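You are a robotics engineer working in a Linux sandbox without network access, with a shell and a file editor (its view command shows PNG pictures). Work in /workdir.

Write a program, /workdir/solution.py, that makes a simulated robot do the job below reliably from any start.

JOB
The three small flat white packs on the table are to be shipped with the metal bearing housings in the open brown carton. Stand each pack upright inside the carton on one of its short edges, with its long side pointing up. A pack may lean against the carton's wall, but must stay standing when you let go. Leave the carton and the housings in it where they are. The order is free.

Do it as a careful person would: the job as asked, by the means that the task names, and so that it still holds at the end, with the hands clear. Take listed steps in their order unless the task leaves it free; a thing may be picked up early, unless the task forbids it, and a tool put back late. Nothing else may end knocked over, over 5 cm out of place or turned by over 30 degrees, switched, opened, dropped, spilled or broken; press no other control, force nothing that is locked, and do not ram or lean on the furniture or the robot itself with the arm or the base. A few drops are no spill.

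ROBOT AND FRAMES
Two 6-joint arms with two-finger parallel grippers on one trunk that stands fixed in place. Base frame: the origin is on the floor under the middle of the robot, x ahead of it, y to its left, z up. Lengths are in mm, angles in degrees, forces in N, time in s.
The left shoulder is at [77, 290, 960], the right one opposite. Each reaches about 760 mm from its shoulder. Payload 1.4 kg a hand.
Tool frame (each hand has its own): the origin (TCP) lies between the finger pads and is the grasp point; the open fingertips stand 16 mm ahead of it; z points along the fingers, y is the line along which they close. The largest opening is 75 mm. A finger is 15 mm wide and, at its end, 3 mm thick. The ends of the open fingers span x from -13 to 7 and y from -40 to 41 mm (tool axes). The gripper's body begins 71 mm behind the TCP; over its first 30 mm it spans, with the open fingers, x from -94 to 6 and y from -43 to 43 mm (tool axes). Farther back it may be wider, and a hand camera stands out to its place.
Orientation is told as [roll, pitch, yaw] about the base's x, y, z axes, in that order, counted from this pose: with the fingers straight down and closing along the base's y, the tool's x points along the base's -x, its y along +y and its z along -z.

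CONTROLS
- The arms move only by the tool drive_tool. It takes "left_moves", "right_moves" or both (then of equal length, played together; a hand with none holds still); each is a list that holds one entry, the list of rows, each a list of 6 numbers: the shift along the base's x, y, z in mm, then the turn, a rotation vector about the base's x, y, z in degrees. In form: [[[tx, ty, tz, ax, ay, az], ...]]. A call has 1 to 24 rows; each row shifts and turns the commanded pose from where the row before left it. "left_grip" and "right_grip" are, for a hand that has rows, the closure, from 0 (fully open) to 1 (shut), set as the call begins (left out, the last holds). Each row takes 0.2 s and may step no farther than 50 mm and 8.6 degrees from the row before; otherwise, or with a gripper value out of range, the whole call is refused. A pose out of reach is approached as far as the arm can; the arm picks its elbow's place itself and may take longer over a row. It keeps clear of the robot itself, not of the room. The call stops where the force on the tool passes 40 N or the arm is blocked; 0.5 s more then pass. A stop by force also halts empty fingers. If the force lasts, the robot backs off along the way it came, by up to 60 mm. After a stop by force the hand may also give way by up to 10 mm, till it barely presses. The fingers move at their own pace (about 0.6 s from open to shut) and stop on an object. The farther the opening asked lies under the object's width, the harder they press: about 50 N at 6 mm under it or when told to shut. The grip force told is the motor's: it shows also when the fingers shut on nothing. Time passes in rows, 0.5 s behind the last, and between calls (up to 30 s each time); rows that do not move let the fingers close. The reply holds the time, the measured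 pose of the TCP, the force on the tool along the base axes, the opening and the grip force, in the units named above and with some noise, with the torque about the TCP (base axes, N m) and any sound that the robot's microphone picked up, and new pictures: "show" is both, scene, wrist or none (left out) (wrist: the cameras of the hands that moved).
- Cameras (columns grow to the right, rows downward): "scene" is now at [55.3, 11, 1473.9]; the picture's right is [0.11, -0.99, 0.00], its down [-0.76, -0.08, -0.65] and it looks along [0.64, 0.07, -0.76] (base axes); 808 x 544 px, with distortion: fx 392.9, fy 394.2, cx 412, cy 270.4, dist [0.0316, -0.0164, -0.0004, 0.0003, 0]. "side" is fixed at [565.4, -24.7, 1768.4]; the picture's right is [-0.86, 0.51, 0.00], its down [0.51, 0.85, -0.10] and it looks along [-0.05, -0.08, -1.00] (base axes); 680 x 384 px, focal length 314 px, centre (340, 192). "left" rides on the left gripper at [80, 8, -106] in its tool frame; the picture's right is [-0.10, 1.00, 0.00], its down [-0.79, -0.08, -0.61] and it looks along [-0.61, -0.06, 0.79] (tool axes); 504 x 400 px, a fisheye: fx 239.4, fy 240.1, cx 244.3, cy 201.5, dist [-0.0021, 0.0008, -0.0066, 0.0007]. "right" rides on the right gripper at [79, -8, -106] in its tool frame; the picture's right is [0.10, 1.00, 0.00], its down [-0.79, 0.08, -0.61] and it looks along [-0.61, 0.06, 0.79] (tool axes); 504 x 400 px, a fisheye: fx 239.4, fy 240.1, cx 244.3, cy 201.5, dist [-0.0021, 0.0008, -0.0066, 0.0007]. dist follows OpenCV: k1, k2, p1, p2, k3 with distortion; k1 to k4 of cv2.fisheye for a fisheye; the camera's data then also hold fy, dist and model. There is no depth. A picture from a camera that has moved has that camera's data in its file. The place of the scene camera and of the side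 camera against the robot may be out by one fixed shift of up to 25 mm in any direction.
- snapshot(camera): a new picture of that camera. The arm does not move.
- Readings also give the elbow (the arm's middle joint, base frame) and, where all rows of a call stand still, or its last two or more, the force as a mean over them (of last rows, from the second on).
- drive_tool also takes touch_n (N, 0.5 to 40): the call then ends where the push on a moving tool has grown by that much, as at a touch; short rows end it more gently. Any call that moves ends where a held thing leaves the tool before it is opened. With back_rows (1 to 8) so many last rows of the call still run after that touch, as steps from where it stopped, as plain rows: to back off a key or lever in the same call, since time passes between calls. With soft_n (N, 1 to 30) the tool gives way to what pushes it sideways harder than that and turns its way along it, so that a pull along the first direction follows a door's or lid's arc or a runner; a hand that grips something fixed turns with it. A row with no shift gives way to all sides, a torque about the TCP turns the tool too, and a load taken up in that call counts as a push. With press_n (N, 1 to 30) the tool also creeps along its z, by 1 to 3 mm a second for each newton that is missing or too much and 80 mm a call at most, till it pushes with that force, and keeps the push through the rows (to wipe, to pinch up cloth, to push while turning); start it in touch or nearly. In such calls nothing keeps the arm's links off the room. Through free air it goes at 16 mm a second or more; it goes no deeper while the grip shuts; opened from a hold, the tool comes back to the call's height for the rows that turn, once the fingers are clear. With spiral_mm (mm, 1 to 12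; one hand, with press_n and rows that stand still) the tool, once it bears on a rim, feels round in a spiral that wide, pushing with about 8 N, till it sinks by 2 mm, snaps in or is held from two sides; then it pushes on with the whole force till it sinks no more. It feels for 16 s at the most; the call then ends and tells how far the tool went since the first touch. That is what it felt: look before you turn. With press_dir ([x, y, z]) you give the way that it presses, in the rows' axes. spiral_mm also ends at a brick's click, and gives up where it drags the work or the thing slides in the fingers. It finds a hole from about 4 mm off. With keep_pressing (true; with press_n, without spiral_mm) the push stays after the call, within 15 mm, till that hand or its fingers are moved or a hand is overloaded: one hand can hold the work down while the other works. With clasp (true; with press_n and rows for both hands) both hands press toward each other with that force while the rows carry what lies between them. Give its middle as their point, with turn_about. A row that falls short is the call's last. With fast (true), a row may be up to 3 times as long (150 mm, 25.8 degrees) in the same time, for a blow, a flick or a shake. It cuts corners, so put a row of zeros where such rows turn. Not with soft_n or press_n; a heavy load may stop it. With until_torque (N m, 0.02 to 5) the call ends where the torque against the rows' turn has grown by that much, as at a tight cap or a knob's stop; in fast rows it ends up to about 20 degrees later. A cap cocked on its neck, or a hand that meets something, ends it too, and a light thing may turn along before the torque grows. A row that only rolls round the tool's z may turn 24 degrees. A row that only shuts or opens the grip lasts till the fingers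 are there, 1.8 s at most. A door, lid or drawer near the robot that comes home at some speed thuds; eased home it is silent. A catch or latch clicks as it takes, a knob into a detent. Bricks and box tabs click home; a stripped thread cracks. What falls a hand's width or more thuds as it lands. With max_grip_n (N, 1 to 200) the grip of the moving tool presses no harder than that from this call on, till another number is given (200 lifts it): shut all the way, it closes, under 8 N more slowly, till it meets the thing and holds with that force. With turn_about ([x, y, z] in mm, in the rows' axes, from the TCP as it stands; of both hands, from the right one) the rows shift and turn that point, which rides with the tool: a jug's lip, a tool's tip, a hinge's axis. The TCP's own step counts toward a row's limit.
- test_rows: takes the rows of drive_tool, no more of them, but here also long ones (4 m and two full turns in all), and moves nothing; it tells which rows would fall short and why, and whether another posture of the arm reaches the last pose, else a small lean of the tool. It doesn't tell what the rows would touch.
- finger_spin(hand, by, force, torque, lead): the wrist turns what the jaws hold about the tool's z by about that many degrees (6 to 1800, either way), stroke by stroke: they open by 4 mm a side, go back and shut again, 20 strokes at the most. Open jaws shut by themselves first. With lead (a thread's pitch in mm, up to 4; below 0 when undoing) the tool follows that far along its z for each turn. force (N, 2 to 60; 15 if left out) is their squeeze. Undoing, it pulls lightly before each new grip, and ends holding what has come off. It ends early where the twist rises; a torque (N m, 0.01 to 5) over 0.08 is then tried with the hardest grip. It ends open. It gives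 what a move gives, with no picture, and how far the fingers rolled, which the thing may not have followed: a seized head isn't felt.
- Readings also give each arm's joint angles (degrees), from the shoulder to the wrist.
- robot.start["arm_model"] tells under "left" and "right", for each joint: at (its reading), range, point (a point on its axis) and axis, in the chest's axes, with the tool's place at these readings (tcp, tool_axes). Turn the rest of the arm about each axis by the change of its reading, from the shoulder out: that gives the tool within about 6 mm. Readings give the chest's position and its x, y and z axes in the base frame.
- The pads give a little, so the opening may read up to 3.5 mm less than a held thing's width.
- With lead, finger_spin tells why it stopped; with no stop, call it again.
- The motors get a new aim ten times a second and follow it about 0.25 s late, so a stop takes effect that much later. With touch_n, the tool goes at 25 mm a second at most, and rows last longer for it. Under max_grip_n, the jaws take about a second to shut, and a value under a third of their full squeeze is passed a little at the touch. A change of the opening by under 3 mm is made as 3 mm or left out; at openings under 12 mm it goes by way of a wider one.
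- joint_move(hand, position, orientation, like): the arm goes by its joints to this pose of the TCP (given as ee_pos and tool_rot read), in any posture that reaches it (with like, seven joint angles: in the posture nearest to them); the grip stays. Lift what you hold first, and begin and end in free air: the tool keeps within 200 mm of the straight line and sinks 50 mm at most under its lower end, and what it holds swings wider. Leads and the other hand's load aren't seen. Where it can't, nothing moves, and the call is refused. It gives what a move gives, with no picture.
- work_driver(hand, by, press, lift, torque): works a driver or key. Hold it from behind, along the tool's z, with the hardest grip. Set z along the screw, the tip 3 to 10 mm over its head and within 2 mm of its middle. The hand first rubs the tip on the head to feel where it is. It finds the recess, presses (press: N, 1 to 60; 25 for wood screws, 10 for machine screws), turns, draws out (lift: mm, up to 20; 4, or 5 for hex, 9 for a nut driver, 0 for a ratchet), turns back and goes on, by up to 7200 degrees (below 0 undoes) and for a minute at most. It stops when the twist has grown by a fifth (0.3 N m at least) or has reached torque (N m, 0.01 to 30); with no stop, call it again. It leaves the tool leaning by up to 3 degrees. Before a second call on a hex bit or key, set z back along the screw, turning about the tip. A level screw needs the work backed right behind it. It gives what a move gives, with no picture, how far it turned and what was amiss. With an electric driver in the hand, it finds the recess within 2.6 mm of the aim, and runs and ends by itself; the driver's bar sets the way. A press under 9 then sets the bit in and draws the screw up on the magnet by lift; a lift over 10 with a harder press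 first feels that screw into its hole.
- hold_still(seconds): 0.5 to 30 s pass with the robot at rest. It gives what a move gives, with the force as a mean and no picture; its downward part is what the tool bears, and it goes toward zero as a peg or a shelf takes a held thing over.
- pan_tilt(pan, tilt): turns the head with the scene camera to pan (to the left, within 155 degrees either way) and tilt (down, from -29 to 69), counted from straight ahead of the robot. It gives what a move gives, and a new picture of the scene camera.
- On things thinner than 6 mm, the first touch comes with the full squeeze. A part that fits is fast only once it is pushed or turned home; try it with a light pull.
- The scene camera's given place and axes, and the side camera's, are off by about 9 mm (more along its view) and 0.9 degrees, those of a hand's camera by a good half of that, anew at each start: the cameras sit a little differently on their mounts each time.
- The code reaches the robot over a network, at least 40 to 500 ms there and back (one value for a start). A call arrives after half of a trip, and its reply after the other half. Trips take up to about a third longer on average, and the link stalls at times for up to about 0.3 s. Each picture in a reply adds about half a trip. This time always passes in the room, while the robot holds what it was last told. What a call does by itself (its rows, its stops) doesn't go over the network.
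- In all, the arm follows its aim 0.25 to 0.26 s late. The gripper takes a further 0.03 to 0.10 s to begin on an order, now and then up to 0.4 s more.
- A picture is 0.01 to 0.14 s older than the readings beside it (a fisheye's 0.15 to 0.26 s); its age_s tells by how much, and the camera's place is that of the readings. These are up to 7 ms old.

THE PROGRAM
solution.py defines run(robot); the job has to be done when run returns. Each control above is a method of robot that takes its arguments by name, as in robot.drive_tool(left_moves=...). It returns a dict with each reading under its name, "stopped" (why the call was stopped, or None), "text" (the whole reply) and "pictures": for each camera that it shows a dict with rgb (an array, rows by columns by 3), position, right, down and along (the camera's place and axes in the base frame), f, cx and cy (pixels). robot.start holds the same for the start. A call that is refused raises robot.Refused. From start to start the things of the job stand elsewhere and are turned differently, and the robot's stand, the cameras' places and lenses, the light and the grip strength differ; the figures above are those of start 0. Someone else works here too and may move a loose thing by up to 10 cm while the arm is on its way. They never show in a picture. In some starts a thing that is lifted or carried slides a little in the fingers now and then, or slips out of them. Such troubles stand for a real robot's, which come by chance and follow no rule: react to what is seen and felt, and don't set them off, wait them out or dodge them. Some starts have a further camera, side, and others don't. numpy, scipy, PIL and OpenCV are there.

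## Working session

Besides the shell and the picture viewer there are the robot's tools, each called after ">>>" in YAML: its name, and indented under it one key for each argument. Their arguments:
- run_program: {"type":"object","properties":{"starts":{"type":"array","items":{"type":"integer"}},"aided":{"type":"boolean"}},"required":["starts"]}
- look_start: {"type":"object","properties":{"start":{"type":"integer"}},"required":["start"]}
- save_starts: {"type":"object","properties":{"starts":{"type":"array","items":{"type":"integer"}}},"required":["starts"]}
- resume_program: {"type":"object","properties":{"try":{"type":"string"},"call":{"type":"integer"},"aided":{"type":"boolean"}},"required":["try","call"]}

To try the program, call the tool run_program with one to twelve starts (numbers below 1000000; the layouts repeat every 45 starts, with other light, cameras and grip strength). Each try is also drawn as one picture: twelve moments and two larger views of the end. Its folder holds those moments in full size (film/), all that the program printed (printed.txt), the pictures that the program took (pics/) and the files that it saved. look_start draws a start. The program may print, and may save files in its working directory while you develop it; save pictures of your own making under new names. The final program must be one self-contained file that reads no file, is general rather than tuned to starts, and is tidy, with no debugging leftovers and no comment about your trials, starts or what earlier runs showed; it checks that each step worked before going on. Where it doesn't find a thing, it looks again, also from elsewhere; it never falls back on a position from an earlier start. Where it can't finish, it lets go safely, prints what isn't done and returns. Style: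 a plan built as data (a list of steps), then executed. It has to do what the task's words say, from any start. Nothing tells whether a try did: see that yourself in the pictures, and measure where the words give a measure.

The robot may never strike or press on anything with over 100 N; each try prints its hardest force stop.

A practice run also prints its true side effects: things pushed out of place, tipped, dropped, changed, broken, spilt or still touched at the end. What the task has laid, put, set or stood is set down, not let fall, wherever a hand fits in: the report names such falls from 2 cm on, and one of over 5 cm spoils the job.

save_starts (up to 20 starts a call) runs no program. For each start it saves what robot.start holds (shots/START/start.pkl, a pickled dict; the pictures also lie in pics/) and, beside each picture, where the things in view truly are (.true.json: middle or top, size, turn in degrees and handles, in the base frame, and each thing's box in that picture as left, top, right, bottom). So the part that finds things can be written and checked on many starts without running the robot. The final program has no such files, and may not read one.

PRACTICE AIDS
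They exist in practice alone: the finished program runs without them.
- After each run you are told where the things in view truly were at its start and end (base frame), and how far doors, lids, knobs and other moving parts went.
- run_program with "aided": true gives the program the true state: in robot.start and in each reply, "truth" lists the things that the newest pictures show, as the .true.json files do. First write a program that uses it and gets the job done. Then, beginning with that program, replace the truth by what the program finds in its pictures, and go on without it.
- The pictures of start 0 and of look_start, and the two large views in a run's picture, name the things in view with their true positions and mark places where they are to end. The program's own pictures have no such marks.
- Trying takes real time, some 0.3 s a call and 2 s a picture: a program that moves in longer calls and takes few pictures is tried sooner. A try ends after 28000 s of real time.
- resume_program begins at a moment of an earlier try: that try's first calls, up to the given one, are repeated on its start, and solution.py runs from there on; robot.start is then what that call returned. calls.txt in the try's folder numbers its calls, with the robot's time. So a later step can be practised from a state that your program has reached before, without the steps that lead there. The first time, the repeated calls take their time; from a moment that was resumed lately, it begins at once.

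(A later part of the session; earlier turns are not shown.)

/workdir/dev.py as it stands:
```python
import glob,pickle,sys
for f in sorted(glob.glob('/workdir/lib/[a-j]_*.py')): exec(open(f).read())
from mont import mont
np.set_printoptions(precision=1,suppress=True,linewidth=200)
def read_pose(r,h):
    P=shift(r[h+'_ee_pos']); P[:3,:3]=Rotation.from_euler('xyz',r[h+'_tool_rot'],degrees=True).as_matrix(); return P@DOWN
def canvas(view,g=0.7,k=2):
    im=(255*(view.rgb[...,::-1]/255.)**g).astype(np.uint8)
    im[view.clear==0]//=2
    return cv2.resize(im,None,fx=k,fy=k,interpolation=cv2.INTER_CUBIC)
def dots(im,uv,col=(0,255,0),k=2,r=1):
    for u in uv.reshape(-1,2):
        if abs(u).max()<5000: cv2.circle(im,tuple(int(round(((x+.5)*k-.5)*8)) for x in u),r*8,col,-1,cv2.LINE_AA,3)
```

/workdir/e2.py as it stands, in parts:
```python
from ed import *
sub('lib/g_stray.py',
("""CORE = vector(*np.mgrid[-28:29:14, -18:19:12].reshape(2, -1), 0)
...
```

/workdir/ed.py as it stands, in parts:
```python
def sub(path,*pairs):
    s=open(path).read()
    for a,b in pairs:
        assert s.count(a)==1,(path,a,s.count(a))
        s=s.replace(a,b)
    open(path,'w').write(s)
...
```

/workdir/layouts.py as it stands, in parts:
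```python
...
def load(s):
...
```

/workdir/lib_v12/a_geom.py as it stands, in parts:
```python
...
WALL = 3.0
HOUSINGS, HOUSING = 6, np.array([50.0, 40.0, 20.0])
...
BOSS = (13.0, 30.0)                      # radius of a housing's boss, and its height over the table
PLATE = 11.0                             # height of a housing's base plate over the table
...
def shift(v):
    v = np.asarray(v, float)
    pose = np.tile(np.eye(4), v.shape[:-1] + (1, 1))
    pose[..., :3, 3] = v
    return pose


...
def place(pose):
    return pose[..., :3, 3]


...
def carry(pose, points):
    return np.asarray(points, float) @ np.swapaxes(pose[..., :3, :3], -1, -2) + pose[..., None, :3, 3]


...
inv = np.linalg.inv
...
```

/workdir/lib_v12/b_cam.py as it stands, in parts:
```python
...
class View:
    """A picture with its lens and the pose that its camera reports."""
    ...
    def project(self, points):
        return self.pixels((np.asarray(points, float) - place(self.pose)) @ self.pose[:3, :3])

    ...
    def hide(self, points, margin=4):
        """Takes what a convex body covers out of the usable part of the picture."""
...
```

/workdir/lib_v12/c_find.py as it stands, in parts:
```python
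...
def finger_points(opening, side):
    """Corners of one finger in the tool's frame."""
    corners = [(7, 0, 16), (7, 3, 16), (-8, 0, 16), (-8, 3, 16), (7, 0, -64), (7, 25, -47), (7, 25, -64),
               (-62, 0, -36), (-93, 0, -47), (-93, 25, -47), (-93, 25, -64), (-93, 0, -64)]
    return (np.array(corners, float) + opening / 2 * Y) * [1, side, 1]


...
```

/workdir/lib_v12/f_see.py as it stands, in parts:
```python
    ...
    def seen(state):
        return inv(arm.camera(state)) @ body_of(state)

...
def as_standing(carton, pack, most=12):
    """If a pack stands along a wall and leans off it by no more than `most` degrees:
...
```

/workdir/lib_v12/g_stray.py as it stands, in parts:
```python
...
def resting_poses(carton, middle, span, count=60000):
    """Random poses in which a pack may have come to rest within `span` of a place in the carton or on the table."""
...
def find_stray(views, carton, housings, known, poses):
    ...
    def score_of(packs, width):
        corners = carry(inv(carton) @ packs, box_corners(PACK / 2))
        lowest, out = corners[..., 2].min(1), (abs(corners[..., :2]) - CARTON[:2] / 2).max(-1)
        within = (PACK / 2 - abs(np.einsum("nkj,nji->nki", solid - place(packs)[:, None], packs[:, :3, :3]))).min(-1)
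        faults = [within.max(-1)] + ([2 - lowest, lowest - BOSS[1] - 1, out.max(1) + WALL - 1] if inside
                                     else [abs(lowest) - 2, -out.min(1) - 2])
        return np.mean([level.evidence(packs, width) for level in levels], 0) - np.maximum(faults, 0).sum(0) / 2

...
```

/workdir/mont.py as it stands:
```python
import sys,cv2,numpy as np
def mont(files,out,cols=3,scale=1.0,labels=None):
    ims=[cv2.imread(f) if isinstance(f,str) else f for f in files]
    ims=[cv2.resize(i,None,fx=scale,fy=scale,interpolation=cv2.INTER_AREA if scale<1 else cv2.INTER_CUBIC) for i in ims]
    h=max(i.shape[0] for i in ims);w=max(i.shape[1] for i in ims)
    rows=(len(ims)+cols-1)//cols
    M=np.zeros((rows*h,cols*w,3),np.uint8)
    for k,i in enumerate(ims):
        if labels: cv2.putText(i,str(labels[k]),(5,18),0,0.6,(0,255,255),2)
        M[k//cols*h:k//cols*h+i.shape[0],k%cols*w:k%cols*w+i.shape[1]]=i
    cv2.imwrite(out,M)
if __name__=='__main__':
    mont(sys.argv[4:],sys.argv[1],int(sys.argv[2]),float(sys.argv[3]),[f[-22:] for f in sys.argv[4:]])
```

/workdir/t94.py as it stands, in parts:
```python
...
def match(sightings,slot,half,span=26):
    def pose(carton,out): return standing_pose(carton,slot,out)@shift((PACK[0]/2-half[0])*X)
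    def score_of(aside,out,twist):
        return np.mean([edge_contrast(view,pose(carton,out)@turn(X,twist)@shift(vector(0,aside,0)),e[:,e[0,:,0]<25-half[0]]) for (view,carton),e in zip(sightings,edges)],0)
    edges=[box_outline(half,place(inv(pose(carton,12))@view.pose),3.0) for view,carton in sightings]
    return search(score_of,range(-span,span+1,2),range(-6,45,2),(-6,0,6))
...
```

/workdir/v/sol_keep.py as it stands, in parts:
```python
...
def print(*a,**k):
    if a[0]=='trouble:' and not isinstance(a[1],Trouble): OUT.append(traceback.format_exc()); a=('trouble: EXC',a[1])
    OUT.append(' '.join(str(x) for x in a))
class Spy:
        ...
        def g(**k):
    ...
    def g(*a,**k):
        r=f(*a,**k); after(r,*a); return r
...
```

```bash
cd /workdir && cat lib/g_room.py; cat t107.py
```

```text
# ----------------------------------------------------------------------------- room for the hand

Block = collections.namedtuple("Block", "pose half rounding shell", defaults=(0.0, 0.0))


@functools.lru_cache
def hand_spheres(opening):
    """Centres and radii of spheres that cover the edges of the fingers, the gripper, its camera and the wrist."""
    corners = finger_points(opening, 1)
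    edges = {(0, 4): 17, (1, 5): 14, (2, 7): 6, (3, 9): 9, (7, 8): 3, (9, 10): 2, (5, 9): 7, (6, 10): 7, (1, 3): 2}
    finger = np.concatenate([np.linspace(corners[a], corners[b], count) for (a, b), count in edges.items()])
    parts = [(finger, 0), (finger * [1, -1, 1], 0), (np.linspace((-94, -43, -64), (-94, 43, -64), 5), 0),
             (np.array(list(itertools.product((-94, -44, 6), (-43, 0, 43), (-76, -101)))), 0),
             (np.linspace((-44, 0, -100), (-44, 0, -170), 4), 35), (np.linspace((0, 0, -116), (70, 0, -116), 5), 12),
             (np.array([(84, -6, -115), (84, 6, -115)]), 16), (np.array([(-44, 0, -205), (-44, 0, -240)]), 42)]
    return np.concatenate([p for p, _ in parts]), np.concatenate([np.full(len(p), float(r)) for p, r in parts])


def gap(poses, points, block):
    """Distance from a block of points that ride on the poses. A block may be rounded, or a shell with no top."""
    x, y, z = np.moveaxis(abs(carry(inv(block.pose) @ poses, points)) - block.half, -1, 0)
    flat = np.hypot(np.maximum(x, 0), np.maximum(y, 0)) + np.minimum(np.maximum(x, y), 0) - block.rounding
    if block.shell:
        flat = abs(flat + block.shell / 2) - block.shell / 2
    return np.hypot(np.maximum(flat, 0), np.maximum(z, 0)) + np.minimum(np.maximum(flat, z), 0)


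def room(tools, opening, blocks):
    """The least distance to the blocks from the hand and from the motor ahead of the wrist, for each tool pose."""
    centres, radii = hand_spheres(round(opening))
    motors = shift(carry(tools, [WRIST])[..., 0, :] + 60 * np.cross(tools[..., :3, 2], Y))
    return np.min([np.minimum((gap(tools, centres, block) - radii).min(-1), gap(motors, [0 * X], block)[..., 0] - 40)
                   for block in blocks], axis=0)


PACK_POINTS = np.array(list(itertools.product(np.linspace(-1, 1, 7), (-1, 0, 1), (-1, 1)))) * PACK / 2


def pack_room(packs, blocks):
    return np.min([gap(packs, PACK_POINTS, block).min(-1) for block in blocks], axis=0)


def pack_block(pack):
    return Block(pack, PACK / 2)


def carton_block(carton, shell=0.0):
    return Block(carton_middle(carton), CARTON / 2, 0.0, shell)


def housing_blocks(carton, housings):
    bosses = [Block(carton @ shift([x, y, 0]), BOSS[1] * Z, BOSS[0]) for x, y in housings]
    return bosses + [Block(carton, CARTON / 2 * (X + Y) + PLATE * Z)]


def press_blocks(face):
    """The press's body, its cable, and the space under it in which its legs stand."""
    half = np.array([400, 1000, 400])
    return [Block(face @ shift([back + 400, 0, up + 400]), half)
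            for back, up in ((0, PRESS_UP), (-CABLE_OUT, CABLE_UP), (35, 0))]


TABLE_BLOCK = Block(shift([0, 0, TABLE / 2]), np.array([2000, 2000, TABLE / 2]))
TRUNK = [Block(shift(800 * Z), np.array([170, 560, 72])), Block(shift(1100 * Z), 400 * Z, 60),
         *(Block(shift(shoulder(hand)), 80 * Z, 75) for hand in SIDE)]


class Choices(types.SimpleNamespace):
    """Candidates for a move: one array for each of its measures."""

    def __getitem__(self, which):
        return Choices(**{name: values[which] for name, values in vars(self).items()})

    def __len__(self):
        return len(next(iter(vars(self).values())))

    def __add__(self, other):
        return Choices(**{name: np.concatenate([values, vars(other)[name]]) for name, values in vars(self).items()})

    def times(self, **ranges):
        """Each candidate with every combination of further measures."""
        which, *grids = np.meshgrid(np.arange(len(self)), *ranges.values(), indexing="ij")
        return Choices(**{**vars(self[which.ravel()]), **{name: grid.ravel() for name, grid in zip(ranges, grids)}})

    def rank(self, group):
        """How many in its group come before each candidate, by cost."""
        order = np.lexsort((self.cost, group))
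        return (np.arange(len(order)) - np.searchsorted(group[order], group[order]))[np.argsort(order)]

    def cheapest_of(self, group, count=1):
        return self[self.rank(group) < count]

    def in_order(self):
        return [types.SimpleNamespace(**vars(self[i])) for i in np.argsort(self.cost)]

    def cheapest(self):
        return self[[self.cost.argmin()]].in_order()[0] if len(self) else None


def choices(**ranges):
    return Choices(cost=np.zeros(1)).times(**ranges)
from dev import *
run=sys.argv[1]; L=pickle.load(open(f'runs/{run}/log.pkl','rb')); ims=[]
for i in map(int,sys.argv[2:]):
    e=L[i]; v=View(e['pic']); v.pose=e['cam']; im=canvas(v,0.7,1)
    if 'pack' in e: dots(im,v.project(carry(e['pack'],card_edges(6.0,False)[0])),k=1)
    for s in (1,-1): dots(im,v.project(carry(e['tool'],finger_points(e['opening'],s)[:4])),(0,0,255),k=1)
    ims.append(im[:,30:470])
cv2.imwrite('v/a.png',np.hstack(ims))
```

```bash
cd /workdir && cat > t113.py <<'E'
from dev import *
run=sys.argv[1]; L=pickle.load(open(f'runs/{run}/log.pkl','rb')); ims=[]
for i in map(int,sys.argv[2:]):
    e=L[i]; v=View(e['pic']); v.pose=e['cam']; im=canvas(v,1.0,2)
    c=v.project(carry(e['carton'],[[-44,-50,50]]))[0]*2
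    x,y=int(np.clip(c[0],160,im.shape[1]-160)),int(np.clip(c[1],160,im.shape[0]-160))
    ims.append(cv2.resize(im[y-160:y+160,x-160:x+160],None,fx=1.3,fy=1.3))
    print(i,e['tag'],e['step'],place(inv(e['carton'])@e['cam']).round(),[ (t['centre'],t['tilt'],t['yaw']) for t in e['truth'] if t['name']=='blister pack'])
cv2.imwrite('v/a.png',np.vstack([np.hstack(ims[k:k+4]) for k in range(0,len(ims),4)]))
E
python3 t113.py 057_start1035 58 59 60 61 62 63 64 65
```

```text
58 c check [-141.   -7.  286.] [([560.0, 36.0, 788.0], 90, 14.0), ([641.0, -94.0, 788.0], 90, -166.0), ([584.0, -60.0, 789.0], 108, 69.0)]
59 c check [-159.  -28.  255.] [([560.0, 36.0, 788.0], 90, 14.0), ([641.0, -94.0, 788.0], 90, -166.0), ([584.0, -60.0, 789.0], 108, 69.0)]
60 c check [-162.  -24.  367.] [([560.0, 36.0, 788.0], 90, 14.0), ([641.0, -94.0, 788.0], 90, -166.0), ([584.0, -60.0, 789.0], 108, 69.0)]
61 c search_lost [-23. -86. 291.] [([560.0, 36.0, 788.0], 90, 14.0), ([641.0, -94.0, 788.0], 90, -166.0), ([584.0, -60.0, 789.0], 108, 69.0)]
62 c search_lost [-135.  -25.  293.] [([560.0, 36.0, 788.0], 90, 14.0), ([641.0, -94.0, 788.0], 90, -166.0), ([584.0, -60.0, 789.0], 108, 69.0)]
63 c search_lost [-110.  -98.  248.] [([560.0, 36.0, 788.0], 90, 14.0), ([641.0, -94.0, 788.0], 90, -166.0), ([584.0, -60.0, 789.0], 108, 69.0)]
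64 c search_lost [-145. -111.  251.] [([560.0, 36.0, 788.0], 90, 14.0), ([641.0, -94.0, 788.0], 90, -166.0), ([584.0, -60.0, 789.0], 108, 69.0)]
65 c search_lost [-178. -103.  255.] [([560.0, 36.0, 788.0], 90, 14.0), ([641.0, -94.0, 788.0], 90, -166.0), ([584.0, -60.0, 789.0], 108, 69.0)]
```

View /workdir/v/a.png

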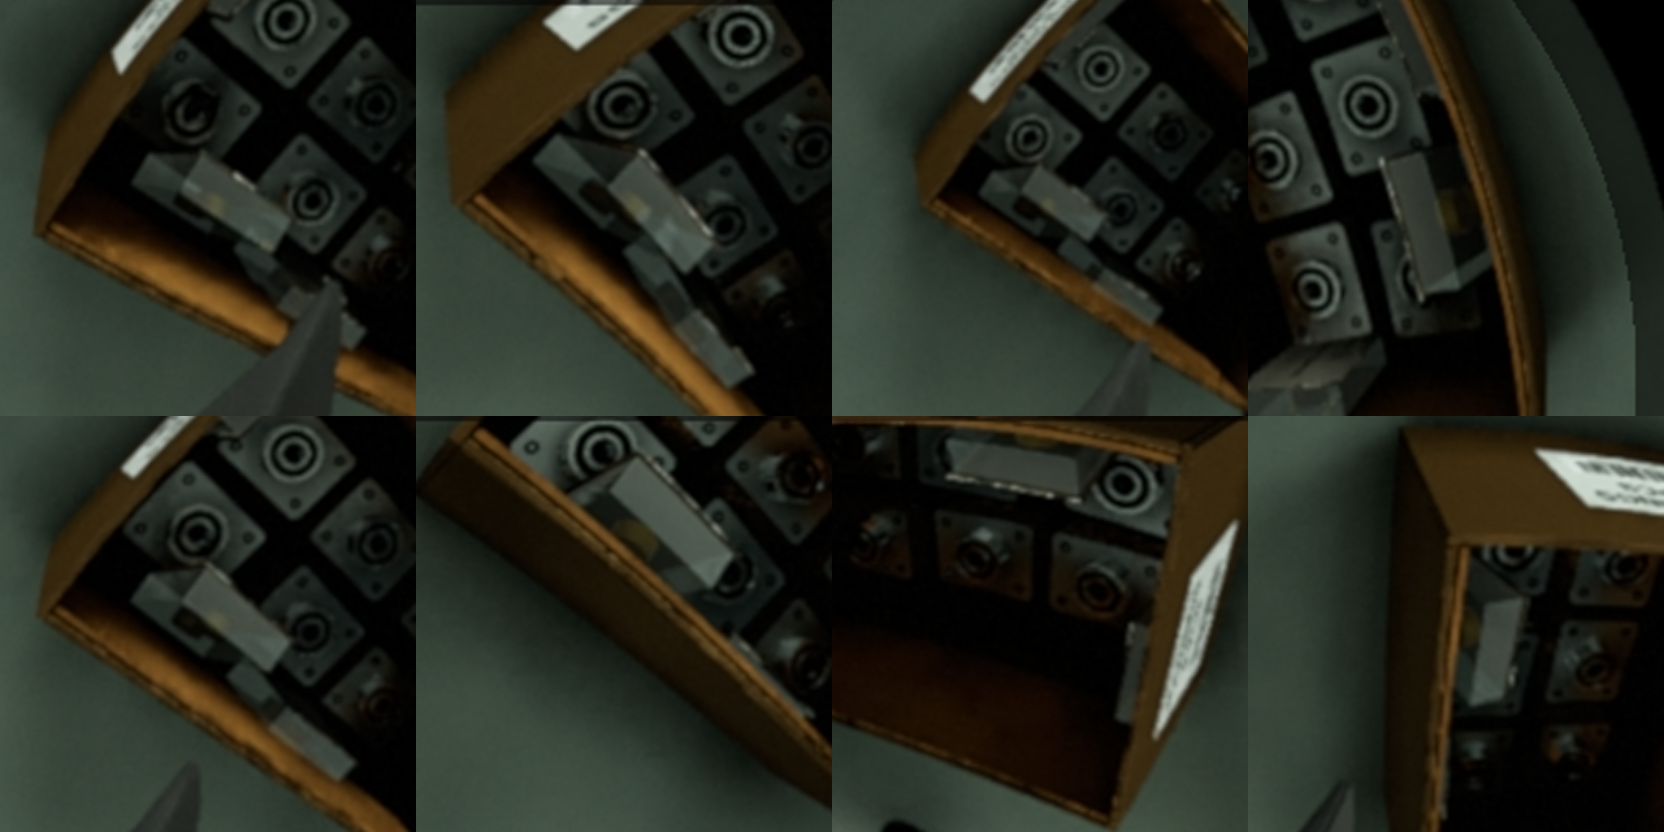

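```bash
cd /workdir && grep -l find_stray t*.py; grep -n -E "^(PLATE|HOUSING|BOSS|CARTON|WALL|UPRIGHT|PACK|RIM|FLOOR|TABLE)[ ,]" lib/*.py; grep -n -E "PLATE *=|, PLATE|PLATE,.*=" lib/a_geom.py; grep -c "  stray" runs/0[3-5]*/log.txt | grep -v ":0" | tr '\n' ' '; cat dev.py
```

```text
t61.py
t63.py
t64.py
t67.py
lib/a_geom.py:15:TABLE = 750.0                            # height of the table top
lib/a_geom.py:17:PACK = np.array([70.0, 50.0, 16.0])      # a white card on top of a clear blister
lib/a_geom.py:18:CARTON = np.array([224.0, 144.0, 112.0])
lib/a_geom.py:19:RIM = TABLE + CARTON[2]
lib/a_geom.py:20:FLOOR = TABLE + 3.0                      # the carton's floor
lib/a_geom.py:21:WALL = 3.0
lib/a_geom.py:25:BOSS = (13.0, 30.0)                      # radius of a housing's boss, and its height over the table
lib/a_geom.py:26:PLATE = 11.0                             # height of a housing's base plate over the table
lib/f_see.py:159:UPRIGHT = 13.0                           # the farthest that an upright pack's top is off the wall
26:PLATE = 11.0                             # height of a housing's base plate over the table
runs/035_start69/log.txt:58 runs/035_start70/log.txt:6 runs/035_start73/log.txt:39 runs/035_start82/log.txt:49 runs/035_start88/log.txt:27 runs/036_start46/log.txt:51 runs/036_start47/log.txt:22 runs/036_start49/log.txt:6 runs/036_start50/log.txt:18 runs/036_start53/log.txt:3 runs/036_start55/log.txt:28 runs/037_start100/log.txt:4 runs/037_start141/log.txt:1 runs/037_start148/log.txt:33 runs/037_start151/log.txt:2 runs/037_start166/log.txt:8 runs/037_start173/log.txt:6 runs/037_start97/log.txt:9 runs/043_start141/log.txt:8 runs/043_start151/log.txt:4 runs/043_start186/log.txt:13 runs/043_start187/log.txt:33 runs/043_start191/log.txt:26 runs/043_start202/log.txt:10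 runs/043_start203/log.txt:22 runs/043_start97/log.txt:8 runs/050_start187/log.txt:6 runs/051_start135/log.txt:6 runs/051_start141/log.txt:1 runs/051_start166/log.txt:93 runs/051_start186/log.txt:46 runs/051_start187/log.txt:6 runs/051_start97/log.txt:5 runs/052_start240/log.txt:4 runs/052_start247/log.txt:2 runs/052_start251/log.txt:6 runs/052_start254/log.txt:4 runs/052_start257/log.txt:2 runs/052_start264/log.txt:21 runs/053_start225/log.txt:2 runs/053_start236/log.txt:29 runs/053_start241/log.txt:2 runs/053_start243/log.txt:2 runs/053_start245/log.txt:4 runs/053_start246/log.txt:3 runs/055_start248/log.txt:6 runs/055_start249/log.txt:4 runs/055_start252/log.txt:10 runs/055_start255/log.txt:8 runs/055_start262/log.txt:6 runs/056_start231/log.txt:14 runs/056_start232/log.txt:6 runs/056_start266/log.txt:6 runs/056_start276/log.txt:6 runs/056_start283/log.txt:28 runs/057_start1035/log.txt:52 runs/057_start1037/log.txt:1 runs/057_start1038/log.txt:13 import glob,pickle,sys
for f in sorted(glob.glob('/workdir/lib/[a-j]_*.py')): exec(open(f).read())
from mont import mont
np.set_printoptions(precision=1,suppress=True,linewidth=200)
def read_pose(r,h):
    P=shift(r[h+'_ee_pos']); P[:3,:3]=Rotation.from_euler('xyz',r[h+'_tool_rot'],degrees=True).as_matrix(); return P@DOWN
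def canvas(view,g=0.7,k=2):
    im=(255*(view.rgb[...,::-1]/255.)**g).astype(np.uint8)
    im[view.clear==0]//=2
    return cv2.resize(im,None,fx=k,fy=k,interpolation=cv2.INTER_CUBIC)
def dots(im,uv,col=(0,255,0),k=2,r=1):
    for u in uv.reshape(-1,2):
        if abs(u).max()<5000: cv2.circle(im,tuple(int(round(((x+.5)*k-.5)*8)) for x in u),r*8,col,-1,cv2.LINE_AA,3)
```

```bash
cd /workdir && sed -n 22,27p lib/a_geom.py && cp lib/g_stray.py /tmp/g_old.py && python3 - <<'E'
from ed import *
sub('lib/g_stray.py',
("""        faults = [within.max(-1)] + ([2 - lowest, lowest - BOSS[1] - 1, out.max(1) + WALL - 1] if inside
                                     else [abs(lowest) - 2, -out.min(1) - 2])
""","""        faults = [within.max(-1), abs(lowest) - 2, -out.min(1) - 2]
        if inside:
            on_plate = HOUSING[0] / 2 - abs(corners[..., None, :2] - housings).max(-1).min(-1)
            sunk = np.minimum(on_plate - 2, PLATE - 1 - corners[..., 2])
            faults[1:] = 2 - lowest, lowest - BOSS[1] - 1, out.max(1) + WALL - 1, sunk.max(1)
"""))
E
cat > t114.py <<'E'
from dev import *
import re,ast
new=find_stray; g=dict(globals()); exec(open('/tmp/g_old.py').read(),g); old=g['find_stray']
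for run in sys.argv[1:]:
    L=pickle.load(open(f'runs/{run}/log.pkl','rb')); idx=0; H=None; done=0; seen=set()
    for l in open(f'runs/{run}/log.txt'):
        m=re.match(r'\s+\[(\d+)\]',l)
        if m: idx=int(m[1])
        if l.startswith('  housings'): H=np.array(ast.literal_eval(l[11:]),float)
        m=re.match(r'\s+stray ([-.\d]+) n(\d) .*est\(c\) \[(.*?)\] true-est \[(.*?)\] tilt (\d+)',l)
        if not m or idx>=len(L) or H is None or not len(H): continue
        n=int(m[2]); est=np.array(m[3].split(),float); tr=est+np.array(m[4].split(),float)
        if abs(tr[0])>112 or abs(tr[1])>72 or np.linalg.norm(tr-est)>40 or n<3 or (idx,) in seen or done>=5: continue
        seen.add((idx,)); done+=1
        E=L[idx-n+1:idx+1]; C=L[idx]['carton']; views=[]
        for e in E:
            v=View(e['pic']); v.pose=C@inv(e['carton'])@e['cam']
            for s in (1,-1): v.hide(carry(C@inv(e['carton'])@e['tool'],finger_points(e['opening'],s)),3)
            views.append(v)
        known=[C@p for p in L[idx]['standing'] if np.linalg.norm(place(p)-tr)>30]
        s=f'{run} {idx} true {tr.round()} {m[5]} |'
        P=resting_poses(C,place(C@shift(est)),25)
        for f in (old,new):
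            p,sc=f(views,C,H,known,P); q=inv(C)@p
            s+=f' {sc:4.1f} err {np.linalg.norm(place(q)-tr):4.1f} tilt {np.degrees(np.arccos(abs(q[2,2]))):3.0f} up {np.degrees(np.arccos(abs(q[2,0]))):3.0f} {"S" if as_standing(C,p) else "-"} |'
        print(s,flush=True)
E
(OMP_NUM_THREADS=1 python3 t114.py 057_start1035 056_start231 056_start283 055_start252 055_start255 053_start236 052_start264 051_start166 051_start186 > /tmp/o1 2>&1 &
OMP_NUM_THREADS=1 python3 t114.py 057_start1038 056_start232 056_start266 056_start276 055_start248 055_start262 052_start251 043_start187 043_start191 043_start203 043_start186 037_start148 > /tmp/o2 2>&1; wait); cat /tmp/o1 /tmp/o2
```

```text
HOUSINGS, HOUSING = 6, np.array([50.0, 40.0, 20.0])
PRESS_BACK, PRESS_UP = 475.0, 130.0      # the press overhangs the table so far from its front edge, and so high
CABLE_OUT, CABLE_UP = 90.0, 230.0        # a cable stands out so far from the press, from this height on
BOSS = (13.0, 30.0)                      # radius of a housing's boss, and its height over the table
PLATE = 11.0                             # height of a housing's base plate over the table

057_start1035 33 true [ 21. -48.  38.] 112 |  5.3 err 20.2 tilt  88 up  40 - |  4.6 err 18.6 tilt  89 up  38 - |
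057_start1035 37 true [ 21. -48.  38.] 112 |  2.7 err  0.8 tilt  69 up  21 - |  2.7 err  0.9 tilt  69 up  21 - |
057_start1035 40 true [ 21. -48.  38.] 112 |  4.0 err  0.9 tilt  71 up  19 - |  4.0 err  1.3 tilt  71 up  19 - |
057_start1035 45 true [ 21. -61.  38.] 90 |  3.5 err  1.3 tilt  88 up   2 S |  3.5 err  1.4 tilt  88 up   2 S |
057_start1035 48 true [ 21. -62.  38.] 90 |  5.8 err  2.2 tilt  89 up   1 S |  5.7 err  5.7 tilt  89 up   9 S |
056_start231 16 true [56. 43. 35.] 155 |  9.1 err  2.1 tilt  23 up  83 - |  9.1 err  2.0 tilt  24 up  83 - |
056_start231 20 true [56. 43. 35.] 155 |  8.2 err  1.7 tilt  24 up  83 - |  8.2 err  2.1 tilt  24 up  83 - |
056_start231 23 true [56. 43. 35.] 155 |  9.1 err  0.9 tilt  24 up  81 - |  9.1 err  0.8 tilt  24 up  80 - |
056_start231 42 true [  2. -51.  39.] 107 |  3.1 err 15.2 tilt  88 up  26 - |  3.2 err 18.4 tilt  87 up  31 - |
056_start231 46 true [56. 43. 35.] 155 | 12.2 err  2.7 tilt  26 up  80 - | 12.3 err  2.5 tilt  25 up  80 - |
056_start283 49 true [ 31. -61.  38.] 90 |  7.5 err  3.7 tilt  89 up   1 S |  7.5 err 10.3 tilt  89 up  89 - |
056_start283 53 true [ 31. -60.  38.] 90 |  2.9 err  2.7 tilt  90 up   5 S |  3.0 err  2.7 tilt  90 up   6 S |
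056_start283 56 true [ 31. -61.  38.] 90 |  6.7 err  1.0 tilt  89 up   1 S |  6.7 err  0.9 tilt  89 up   1 S |
056_start283 69 true [ 31. -61.  38.] 90 |  3.0 err  0.8 tilt  90 up   1 S |  3.1 err  0.9 tilt  90 up   2 S |
056_start283 78 true [ 31. -60.  38.] 90 |  2.8 err 13.9 tilt  83 up   7 S |  2.7 err 14.6 tilt  83 up   7 S |
055_start252 20 true [-17.  58.  28.] 90 |  4.2 err  2.4 tilt  89 up  90 - |  4.1 err  2.4 tilt  89 up  90 - |
055_start252 24 true [-17.  58.  28.] 90 |  3.5 err 15.6 tilt  89 up   7 S |  3.5 err 13.7 tilt  88 up   5 S |
055_start252 27 true [-17.  58.  28.] 90 |  4.0 err  2.6 tilt  90 up  89 - |  4.0 err  2.5 tilt  90 up  90 - |
055_start252 32 true [-5. 51. 29.] 118 |  8.8 err  1.4 tilt  61 up  89 - |  9.0 err  1.2 tilt  61 up  88 - |
055_start252 35 true [-5. 51. 29.] 118 |  8.4 err  1.3 tilt  62 up  88 - |  8.6 err  0.3 tilt  63 up  88 - |
055_start255 24 true [10. 60. 38.] 90 |  4.8 err  9.6 tilt  90 up  84 - |  5.1 err  9.2 tilt  89 up  77 - |
055_start255 28 true [10. 60. 38.] 90 |  5.4 err  0.8 tilt  88 up   2 S |  5.4 err  1.2 tilt  90 up   1 S |
055_start255 31 true [10. 60. 38.] 90 |  8.7 err  0.7 tilt  88 up   2 S |  8.7 err  0.7 tilt  87 up   3 S |
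055_start255 46 true [10. 60. 38.] 90 |  5.0 err  8.9 tilt  90 up  85 - |  5.7 err  9.3 tilt  89 up  77 - |
055_start255 50 true [10. 60. 38.] 90 |  4.8 err  1.2 tilt  90 up   0 S |  4.8 err  1.0 tilt  90 up   1 S |
053_start236 17 true [-14.  58.  28.] 90 |  4.1 err  2.7 tilt  90 up  88 - |  4.1 err  3.8 tilt  88 up  88 - |
053_start236 21 true [-14.  58.  28.] 90 |  4.5 err 12.8 tilt  89 up   3 S |  4.6 err 11.7 tilt  88 up   2 S |
053_start236 24 true [-14.  58.  28.] 90 |  3.6 err  3.7 tilt  89 up  90 - |  3.6 err  3.5 tilt  89 up  90 - |
053_start236 29 true [-8. 59. 28.] 90 |  9.6 err  1.0 tilt  87 up  89 - |  9.6 err  1.2 tilt  88 up  89 - |
053_start236 32 true [-8. 59. 28.] 90 |  9.6 err  0.8 tilt  89 up  88 - |  9.6 err  0.7 tilt  89 up  89 - |
052_start264 61 true [ 0. 55. 38.] 90 |  5.7 err  3.8 tilt  88 up   3 S |  5.7 err  3.6 tilt  88 up   2 S |
052_start264 65 true [ 0. 55. 38.] 90 |  4.4 err  4.3 tilt  86 up   5 S |  4.5 err  4.6 tilt  86 up   5 S |
051_start166 53 true [-101.  -10.   38.] 90 |  4.9 err  0.7 tilt  89 up   2 S |  4.9 err  0.9 tilt  89 up   1 S |
051_start166 57 true [ 18. -57.  38.] 90 |  3.9 err  3.0 tilt  85 up   6 S |  3.1 err  3.2 tilt  85 up   6 S |
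051_start166 62 true [-101.  -10.   38.] 90 |  2.7 err 39.7 tilt  73 up  77 - |  2.7 err 39.7 tilt  75 up  76 - |
051_start166 108 true [-100.  -10.   38.] 90 |  6.8 err  1.0 tilt  89 up   1 S |  6.8 err  0.8 tilt  90 up   1 S |
057_start1038 27 true [-39. -55.  28.] 90 |  9.3 err  3.8 tilt  83 up  86 - |  9.3 err  3.4 tilt  83 up  87 - |
057_start1038 31 true [-39. -55.  28.] 90 |  4.7 err  2.3 tilt  87 up  90 - |  4.7 err  9.2 tilt  86 up  77 - |
057_start1038 34 true [-39. -55.  28.] 90 |  5.1 err  4.2 tilt  83 up  86 - |  5.1 err  5.7 tilt  82 up  86 - |
057_start1038 39 true [-32. -55.  28.] 90 |  5.1 err  1.1 tilt  87 up  88 - |  4.9 err  2.4 tilt  83 up  88 - |
057_start1038 42 true [-32. -55.  28.] 90 |  7.5 err  1.6 tilt  90 up  88 - |  6.5 err  1.5 tilt  87 up  89 - |
056_start232 19 true [-90.  20.  39.] 104 |  6.7 err  7.3 tilt  76 up  15 - |  6.6 err  6.9 tilt  76 up  15 - |
056_start232 23 true [-90.  20.  39.] 104 |  4.6 err  1.4 tilt  75 up  15 - |  4.6 err  1.9 tilt  75 up  15 - |
056_start232 26 true [-90.  20.  39.] 104 |  5.3 err  1.9 tilt  76 up  14 - |  5.3 err  1.3 tilt  78 up  12 - |
056_start232 31 true [-100.   20.   38.] 90 |  2.9 err  2.4 tilt  88 up   2 S |  2.9 err  2.3 tilt  87 up   3 S |
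056_start232 34 true [-100.   20.   38.] 90 |  5.6 err  3.1 tilt  90 up   1 S |  5.6 err  3.5 tilt  90 up   1 S |
056_start276 20 true [85. 22. 45.] 121 |  7.1 err  5.9 tilt  58 up  33 - |  7.1 err  2.6 tilt  59 up  33 - |
056_start276 24 true [85. 22. 45.] 121 |  5.3 err  5.9 tilt  58 up  33 - |  5.3 err  4.3 tilt  59 up  32 - |
056_start276 27 true [85. 22. 45.] 121 |  6.8 err  3.8 tilt  61 up  32 - |  7.0 err  3.6 tilt  61 up  31 - |
056_start276 32 true [100.  24.  38.] 90 |  3.6 err  1.5 tilt  89 up   1 S |  3.6 err  1.5 tilt  89 up   1 S |
056_start276 35 true [100.  24.  38.] 90 |  6.4 err  2.2 tilt  89 up   3 S |  6.4 err  2.3 tilt  88 up   4 S |
043_start187 47 true [-91.  23.  39.] 106 |  5.1 err  1.4 tilt  77 up  13 - |  5.1 err  2.0 tilt  74 up  16 - |
043_start187 51 true [-91.  23.  39.] 106 |  4.5 err  1.2 tilt  77 up  13 - |  4.5 err  1.3 tilt  77 up  13 - |
043_start187 54 true [-91.  23.  39.] 106 |  5.1 err  1.8 tilt  76 up  14 - |  5.1 err  1.6 tilt  77 up  13 - |
Traceback (most recent call last):
  File "/workdir/t114.py", line 18, in <module>
    for s in (1,-1): v.hide(carry(C@inv(e['carton'])@e['tool'],finger_points(e['opening'],s)),3)
                                                     ~^^^^^^^^
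KeyError: 'tool'
```

```bash
cd /workdir && python3 - <<'E'
from ed import *
sub('lib/g_stray.py',
("on_plate = HOUSING[0] / 2 - abs(corners[..., None, :2] - housings).max(-1).min(-1)","on_plate = (HOUSING[:2] / 2 - abs(corners[..., None, :2] - housings)).min(-1).max(-1)"),
("np.minimum(on_plate - 2, PLATE - 1 - corners[..., 2])","np.minimum(on_plate - 1.5, PLATE - 1 - corners[..., 2])"))
sub('t114.py',("done>=5","done>=(14 if '1035' in run else 4)"),("        known=","        known="),("views=[]\n","views=[]\n        if any('tool' not in e for e in E): continue\n"))
E
(OMP_NUM_THREADS=1 python3 t114.py 057_start1035 056_start231 056_start283 055_start252 055_start255  > /tmp/o1 2>&1 &
OMP_NUM_THREADS=1 python3 t114.py 057_start1038 056_start232 056_start276 053_start236 051_start166 043_start187 043_start191 043_start203 043_start186 037_start148 > /tmp/o2 2>&1; wait); cat /tmp/o1 /tmp/o2 | cut -c10- | sed -E 's/ +/ /g'
```

```text
1035 33 true [ 21. -48. 38.] 112 | 5.3 err 20.2 tilt 88 up 40 - | 4.8 err 21.3 tilt 87 up 42 - |
1035 37 true [ 21. -48. 38.] 112 | 2.7 err 0.8 tilt 69 up 21 - | 2.7 err 1.0 tilt 69 up 21 - |
1035 40 true [ 21. -48. 38.] 112 | 4.0 err 0.9 tilt 71 up 19 - | 4.0 err 5.6 tilt 70 up 20 - |
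1035 45 true [ 21. -61. 38.] 90 | 3.5 err 1.3 tilt 88 up 2 S | 3.5 err 1.3 tilt 88 up 2 S |
1035 48 true [ 21. -62. 38.] 90 | 5.8 err 2.2 tilt 89 up 1 S | 5.8 err 2.4 tilt 89 up 1 S |
1035 60 true [-44. -50. 39.] 108 | 4.8 err 16.8 tilt 84 up 25 - | 4.8 err 15.9 tilt 84 up 23 - |
1035 64 true [-44. -50. 39.] 108 | 2.5 err 21.7 tilt 75 up 19 - | 1.5 err 18.5 tilt 85 up 20 - |
1035 67 true [-44. -50. 39.] 108 | 2.1 err 5.8 tilt 75 up 16 - | 2.2 err 1.8 tilt 73 up 17 - |
1035 76 true [-44. -50. 39.] 108 | 3.2 err 6.2 tilt 80 up 10 S | 2.3 err 5.3 tilt 79 up 11 S |
1035 79 true [-44. -50. 39.] 108 | 2.1 err 12.6 tilt 89 up 11 S | 1.2 err 4.4 tilt 74 up 16 - |
1035 83 true [-44. -50. 39.] 108 | 3.6 err 7.5 tilt 83 up 7 S | 2.9 err 15.6 tilt 88 up 20 - |
1035 86 true [-44. -50. 39.] 108 | 2.1 err 11.6 tilt 88 up 9 S | 2.1 err 1.9 tilt 72 up 18 - |
1035 95 true [-44. -50. 39.] 108 | 3.3 err 7.0 tilt 83 up 7 S | 2.8 err 16.3 tilt 87 up 21 - |
1035 98 true [-44. -50. 39.] 108 | 2.3 err 1.7 tilt 72 up 18 - | 2.6 err 2.2 tilt 72 up 18 - |
231 16 true [56. 43. 35.] 155 | 9.0 err 2.6 tilt 23 up 84 - | 9.0 err 3.2 tilt 23 up 84 - |
231 20 true [56. 43. 35.] 155 | 8.2 err 1.3 tilt 25 up 83 - | 8.2 err 1.4 tilt 24 up 83 - |
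231 23 true [56. 43. 35.] 155 | 9.1 err 1.2 tilt 23 up 81 - | 9.1 err 0.7 tilt 23 up 81 - |
231 42 true [ 2. -51. 39.] 107 | 3.2 err 13.0 tilt 85 up 22 - | 1.9 err 9.9 tilt 81 up 16 - |
283 49 true [ 31. -61. 38.] 90 | 7.6 err 9.9 tilt 90 up 88 - | 7.7 err 11.1 tilt 89 up 90 - |
283 53 true [ 31. -60. 38.] 90 | 3.0 err 7.5 tilt 89 up 13 - | 2.9 err 0.9 tilt 90 up 0 S |
283 56 true [ 31. -61. 38.] 90 | 6.7 err 0.9 tilt 89 up 1 S | 6.6 err 0.9 tilt 89 up 1 S |
283 69 true [ 31. -61. 38.] 90 | 3.1 err 1.0 tilt 89 up 2 S | 3.1 err 0.8 tilt 89 up 2 S |
252 20 true [-17. 58. 28.] 90 | 4.1 err 2.6 tilt 89 up 87 - | 4.2 err 2.6 tilt 89 up 89 - |
252 24 true [-17. 58. 28.] 90 | 3.5 err 13.2 tilt 90 up 6 S | 3.5 err 13.5 tilt 88 up 5 S |
252 27 true [-17. 58. 28.] 90 | 3.9 err 2.5 tilt 90 up 90 - | 4.1 err 2.4 tilt 90 up 89 - |
252 32 true [-5. 51. 29.] 118 | 9.1 err 0.6 tilt 62 up 89 - | 9.0 err 0.2 tilt 61 up 88 - |
255 24 true [10. 60. 38.] 90 | 5.1 err 9.1 tilt 89 up 77 - | 5.2 err 9.0 tilt 89 up 77 - |
255 28 true [10. 60. 38.] 90 | 5.4 err 1.2 tilt 89 up 1 S | 5.4 err 1.0 tilt 89 up 1 S |
255 31 true [10. 60. 38.] 90 | 8.7 err 1.0 tilt 87 up 3 S | 8.7 err 0.9 tilt 88 up 3 S |
255 46 true [10. 60. 38.] 90 | 5.0 err 9.0 tilt 90 up 85 - | 5.6 err 10.4 tilt 90 up 77 - |
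1038 27 true [-39. -55. 28.] 90 | 9.3 err 3.8 tilt 83 up 86 - | 9.3 err 4.0 tilt 83 up 87 - |
1038 31 true [-39. -55. 28.] 90 | 4.7 err 2.3 tilt 87 up 90 - | 4.7 err 2.5 tilt 87 up 89 - |
1038 34 true [-39. -55. 28.] 90 | 5.1 err 4.2 tilt 83 up 86 - | 5.1 err 5.3 tilt 83 up 86 - |
1038 39 true [-32. -55. 28.] 90 | 5.1 err 1.1 tilt 87 up 88 - | 5.1 err 1.2 tilt 87 up 89 - |
232 19 true [-90. 20. 39.] 104 | 6.6 err 1.6 tilt 76 up 14 - | 6.7 err 9.4 tilt 76 up 14 - |
232 23 true [-90. 20. 39.] 104 | 4.6 err 1.4 tilt 75 up 15 - | 4.6 err 1.2 tilt 76 up 15 - |
232 26 true [-90. 20. 39.] 104 | 5.4 err 1.5 tilt 76 up 14 - | 5.4 err 1.4 tilt 77 up 13 - |
232 31 true [-100. 20. 38.] 90 | 2.9 err 2.5 tilt 87 up 3 S | 2.9 err 2.2 tilt 87 up 3 S |
276 20 true [85. 22. 45.] 121 | 7.1 err 1.1 tilt 58 up 33 - | 7.3 err 1.2 tilt 58 up 33 - |
276 24 true [85. 22. 45.] 121 | 5.3 err 6.1 tilt 58 up 33 - | 5.3 err 6.1 tilt 59 up 33 - |
276 27 true [85. 22. 45.] 121 | 7.0 err 3.9 tilt 61 up 31 - | 6.8 err 5.9 tilt 61 up 32 - |
276 32 true [100. 24. 38.] 90 | 3.6 err 1.9 tilt 89 up 1 S | 3.6 err 1.6 tilt 89 up 1 S |
236 17 true [-14. 58. 28.] 90 | 4.1 err 2.8 tilt 89 up 89 - | 4.1 err 3.5 tilt 88 up 88 - |
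236 21 true [-14. 58. 28.] 90 | 4.6 err 11.8 tilt 88 up 2 S | 4.6 err 11.3 tilt 89 up 1 S |
236 24 true [-14. 58. 28.] 90 | 3.6 err 3.7 tilt 89 up 88 - | 3.6 err 3.0 tilt 89 up 90 - |
236 29 true [-8. 59. 28.] 90 | 9.6 err 0.9 tilt 88 up 90 - | 9.6 err 1.4 tilt 88 up 90 - |
166 53 true [-101. -10. 38.] 90 | 4.9 err 1.1 tilt 89 up 2 S | 4.9 err 1.1 tilt 89 up 2 S |
166 57 true [ 18. -57. 38.] 90 | 4.0 err 3.0 tilt 85 up 6 S | 2.9 err 4.0 tilt 84 up 6 S |
166 62 true [-101. -10. 38.] 90 | 2.7 err 38.7 tilt 74 up 80 - | 2.7 err 40.5 tilt 75 up 72 - |
166 108 true [-100. -10. 38.] 90 | 6.8 err 0.7 tilt 90 up 1 S | 6.8 err 0.6 tilt 90 up 1 S |
187 47 true [-91. 23. 39.] 106 | 5.1 err 2.4 tilt 76 up 14 - | 5.1 err 2.3 tilt 76 up 14 - |
187 51 true [-91. 23. 39.] 106 | 4.5 err 2.2 tilt 76 up 14 - | 4.5 err 2.1 tilt 76 up 14 - |
187 54 true [-91. 23. 39.] 106 | 5.1 err 1.7 tilt 77 up 14 - | 5.0 err 2.0 tilt 76 up 14 - |
191 84 true [-97. 20. 38.] 90 | 6.5 err 2.4 tilt 89 up 1 S | 6.6 err 0.8 tilt 88 up 2 S |
191 88 true [-97. 20. 38.] 90 | 4.9 err 5.7 tilt 84 up 6 S | 4.9 err 5.5 tilt 84 up 6 S |
191 98 true [-97. 20. 38.] 90 | 2.3 err 33.6 tilt 79 up 75 - | 2.4 err 31.7 tilt 75 up 83 - |
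186 16 true [ 42. -62. 38.] 90 | 7.4 err 1.5 tilt 90 up 0 S | 7.4 err 1.2 tilt 89 up 1 S |
186 20 true [ 42. -62. 38.] 90 | 1.9 err 12.4 tilt 89 up 8 S | 1.2 err 3.2 tilt 89 up 2 S |
186 29 true [ 42. -62. 38.] 90 | 2.2 err 3.5 tilt 90 up 2 S | 2.2 err 3.8 tilt 89 up 2 S |
186 33 true [ 42. -62. 38.] 90 | 3.5 err 4.8 tilt 87 up 89 - | 3.5 err 4.0 tilt 87 up 89 - |
148 61 true [-73. 8. 59.] 122 | 3.9 err 2.6 tilt 64 up 26 - | 3.9 err 2.6 tilt 65 up 25 - |
148 64 true [-73. 8. 59.] 122 | 3.1 err 2.0 tilt 65 up 27 - | 3.6 err 7.9 tilt 63 up 27 - |
148 69 true [-61. -1. 44.] 140 | 7.9 err 2.8 tilt 35 up 72 - | 7.4 err 2.7 tilt 33 up 72 - |
148 72 true [-61. -1. 44.] 140 | 7.9 err 3.2 tilt 41 up 66 - | 8.3 err 3.1 tilt 40 up 68 - |
```

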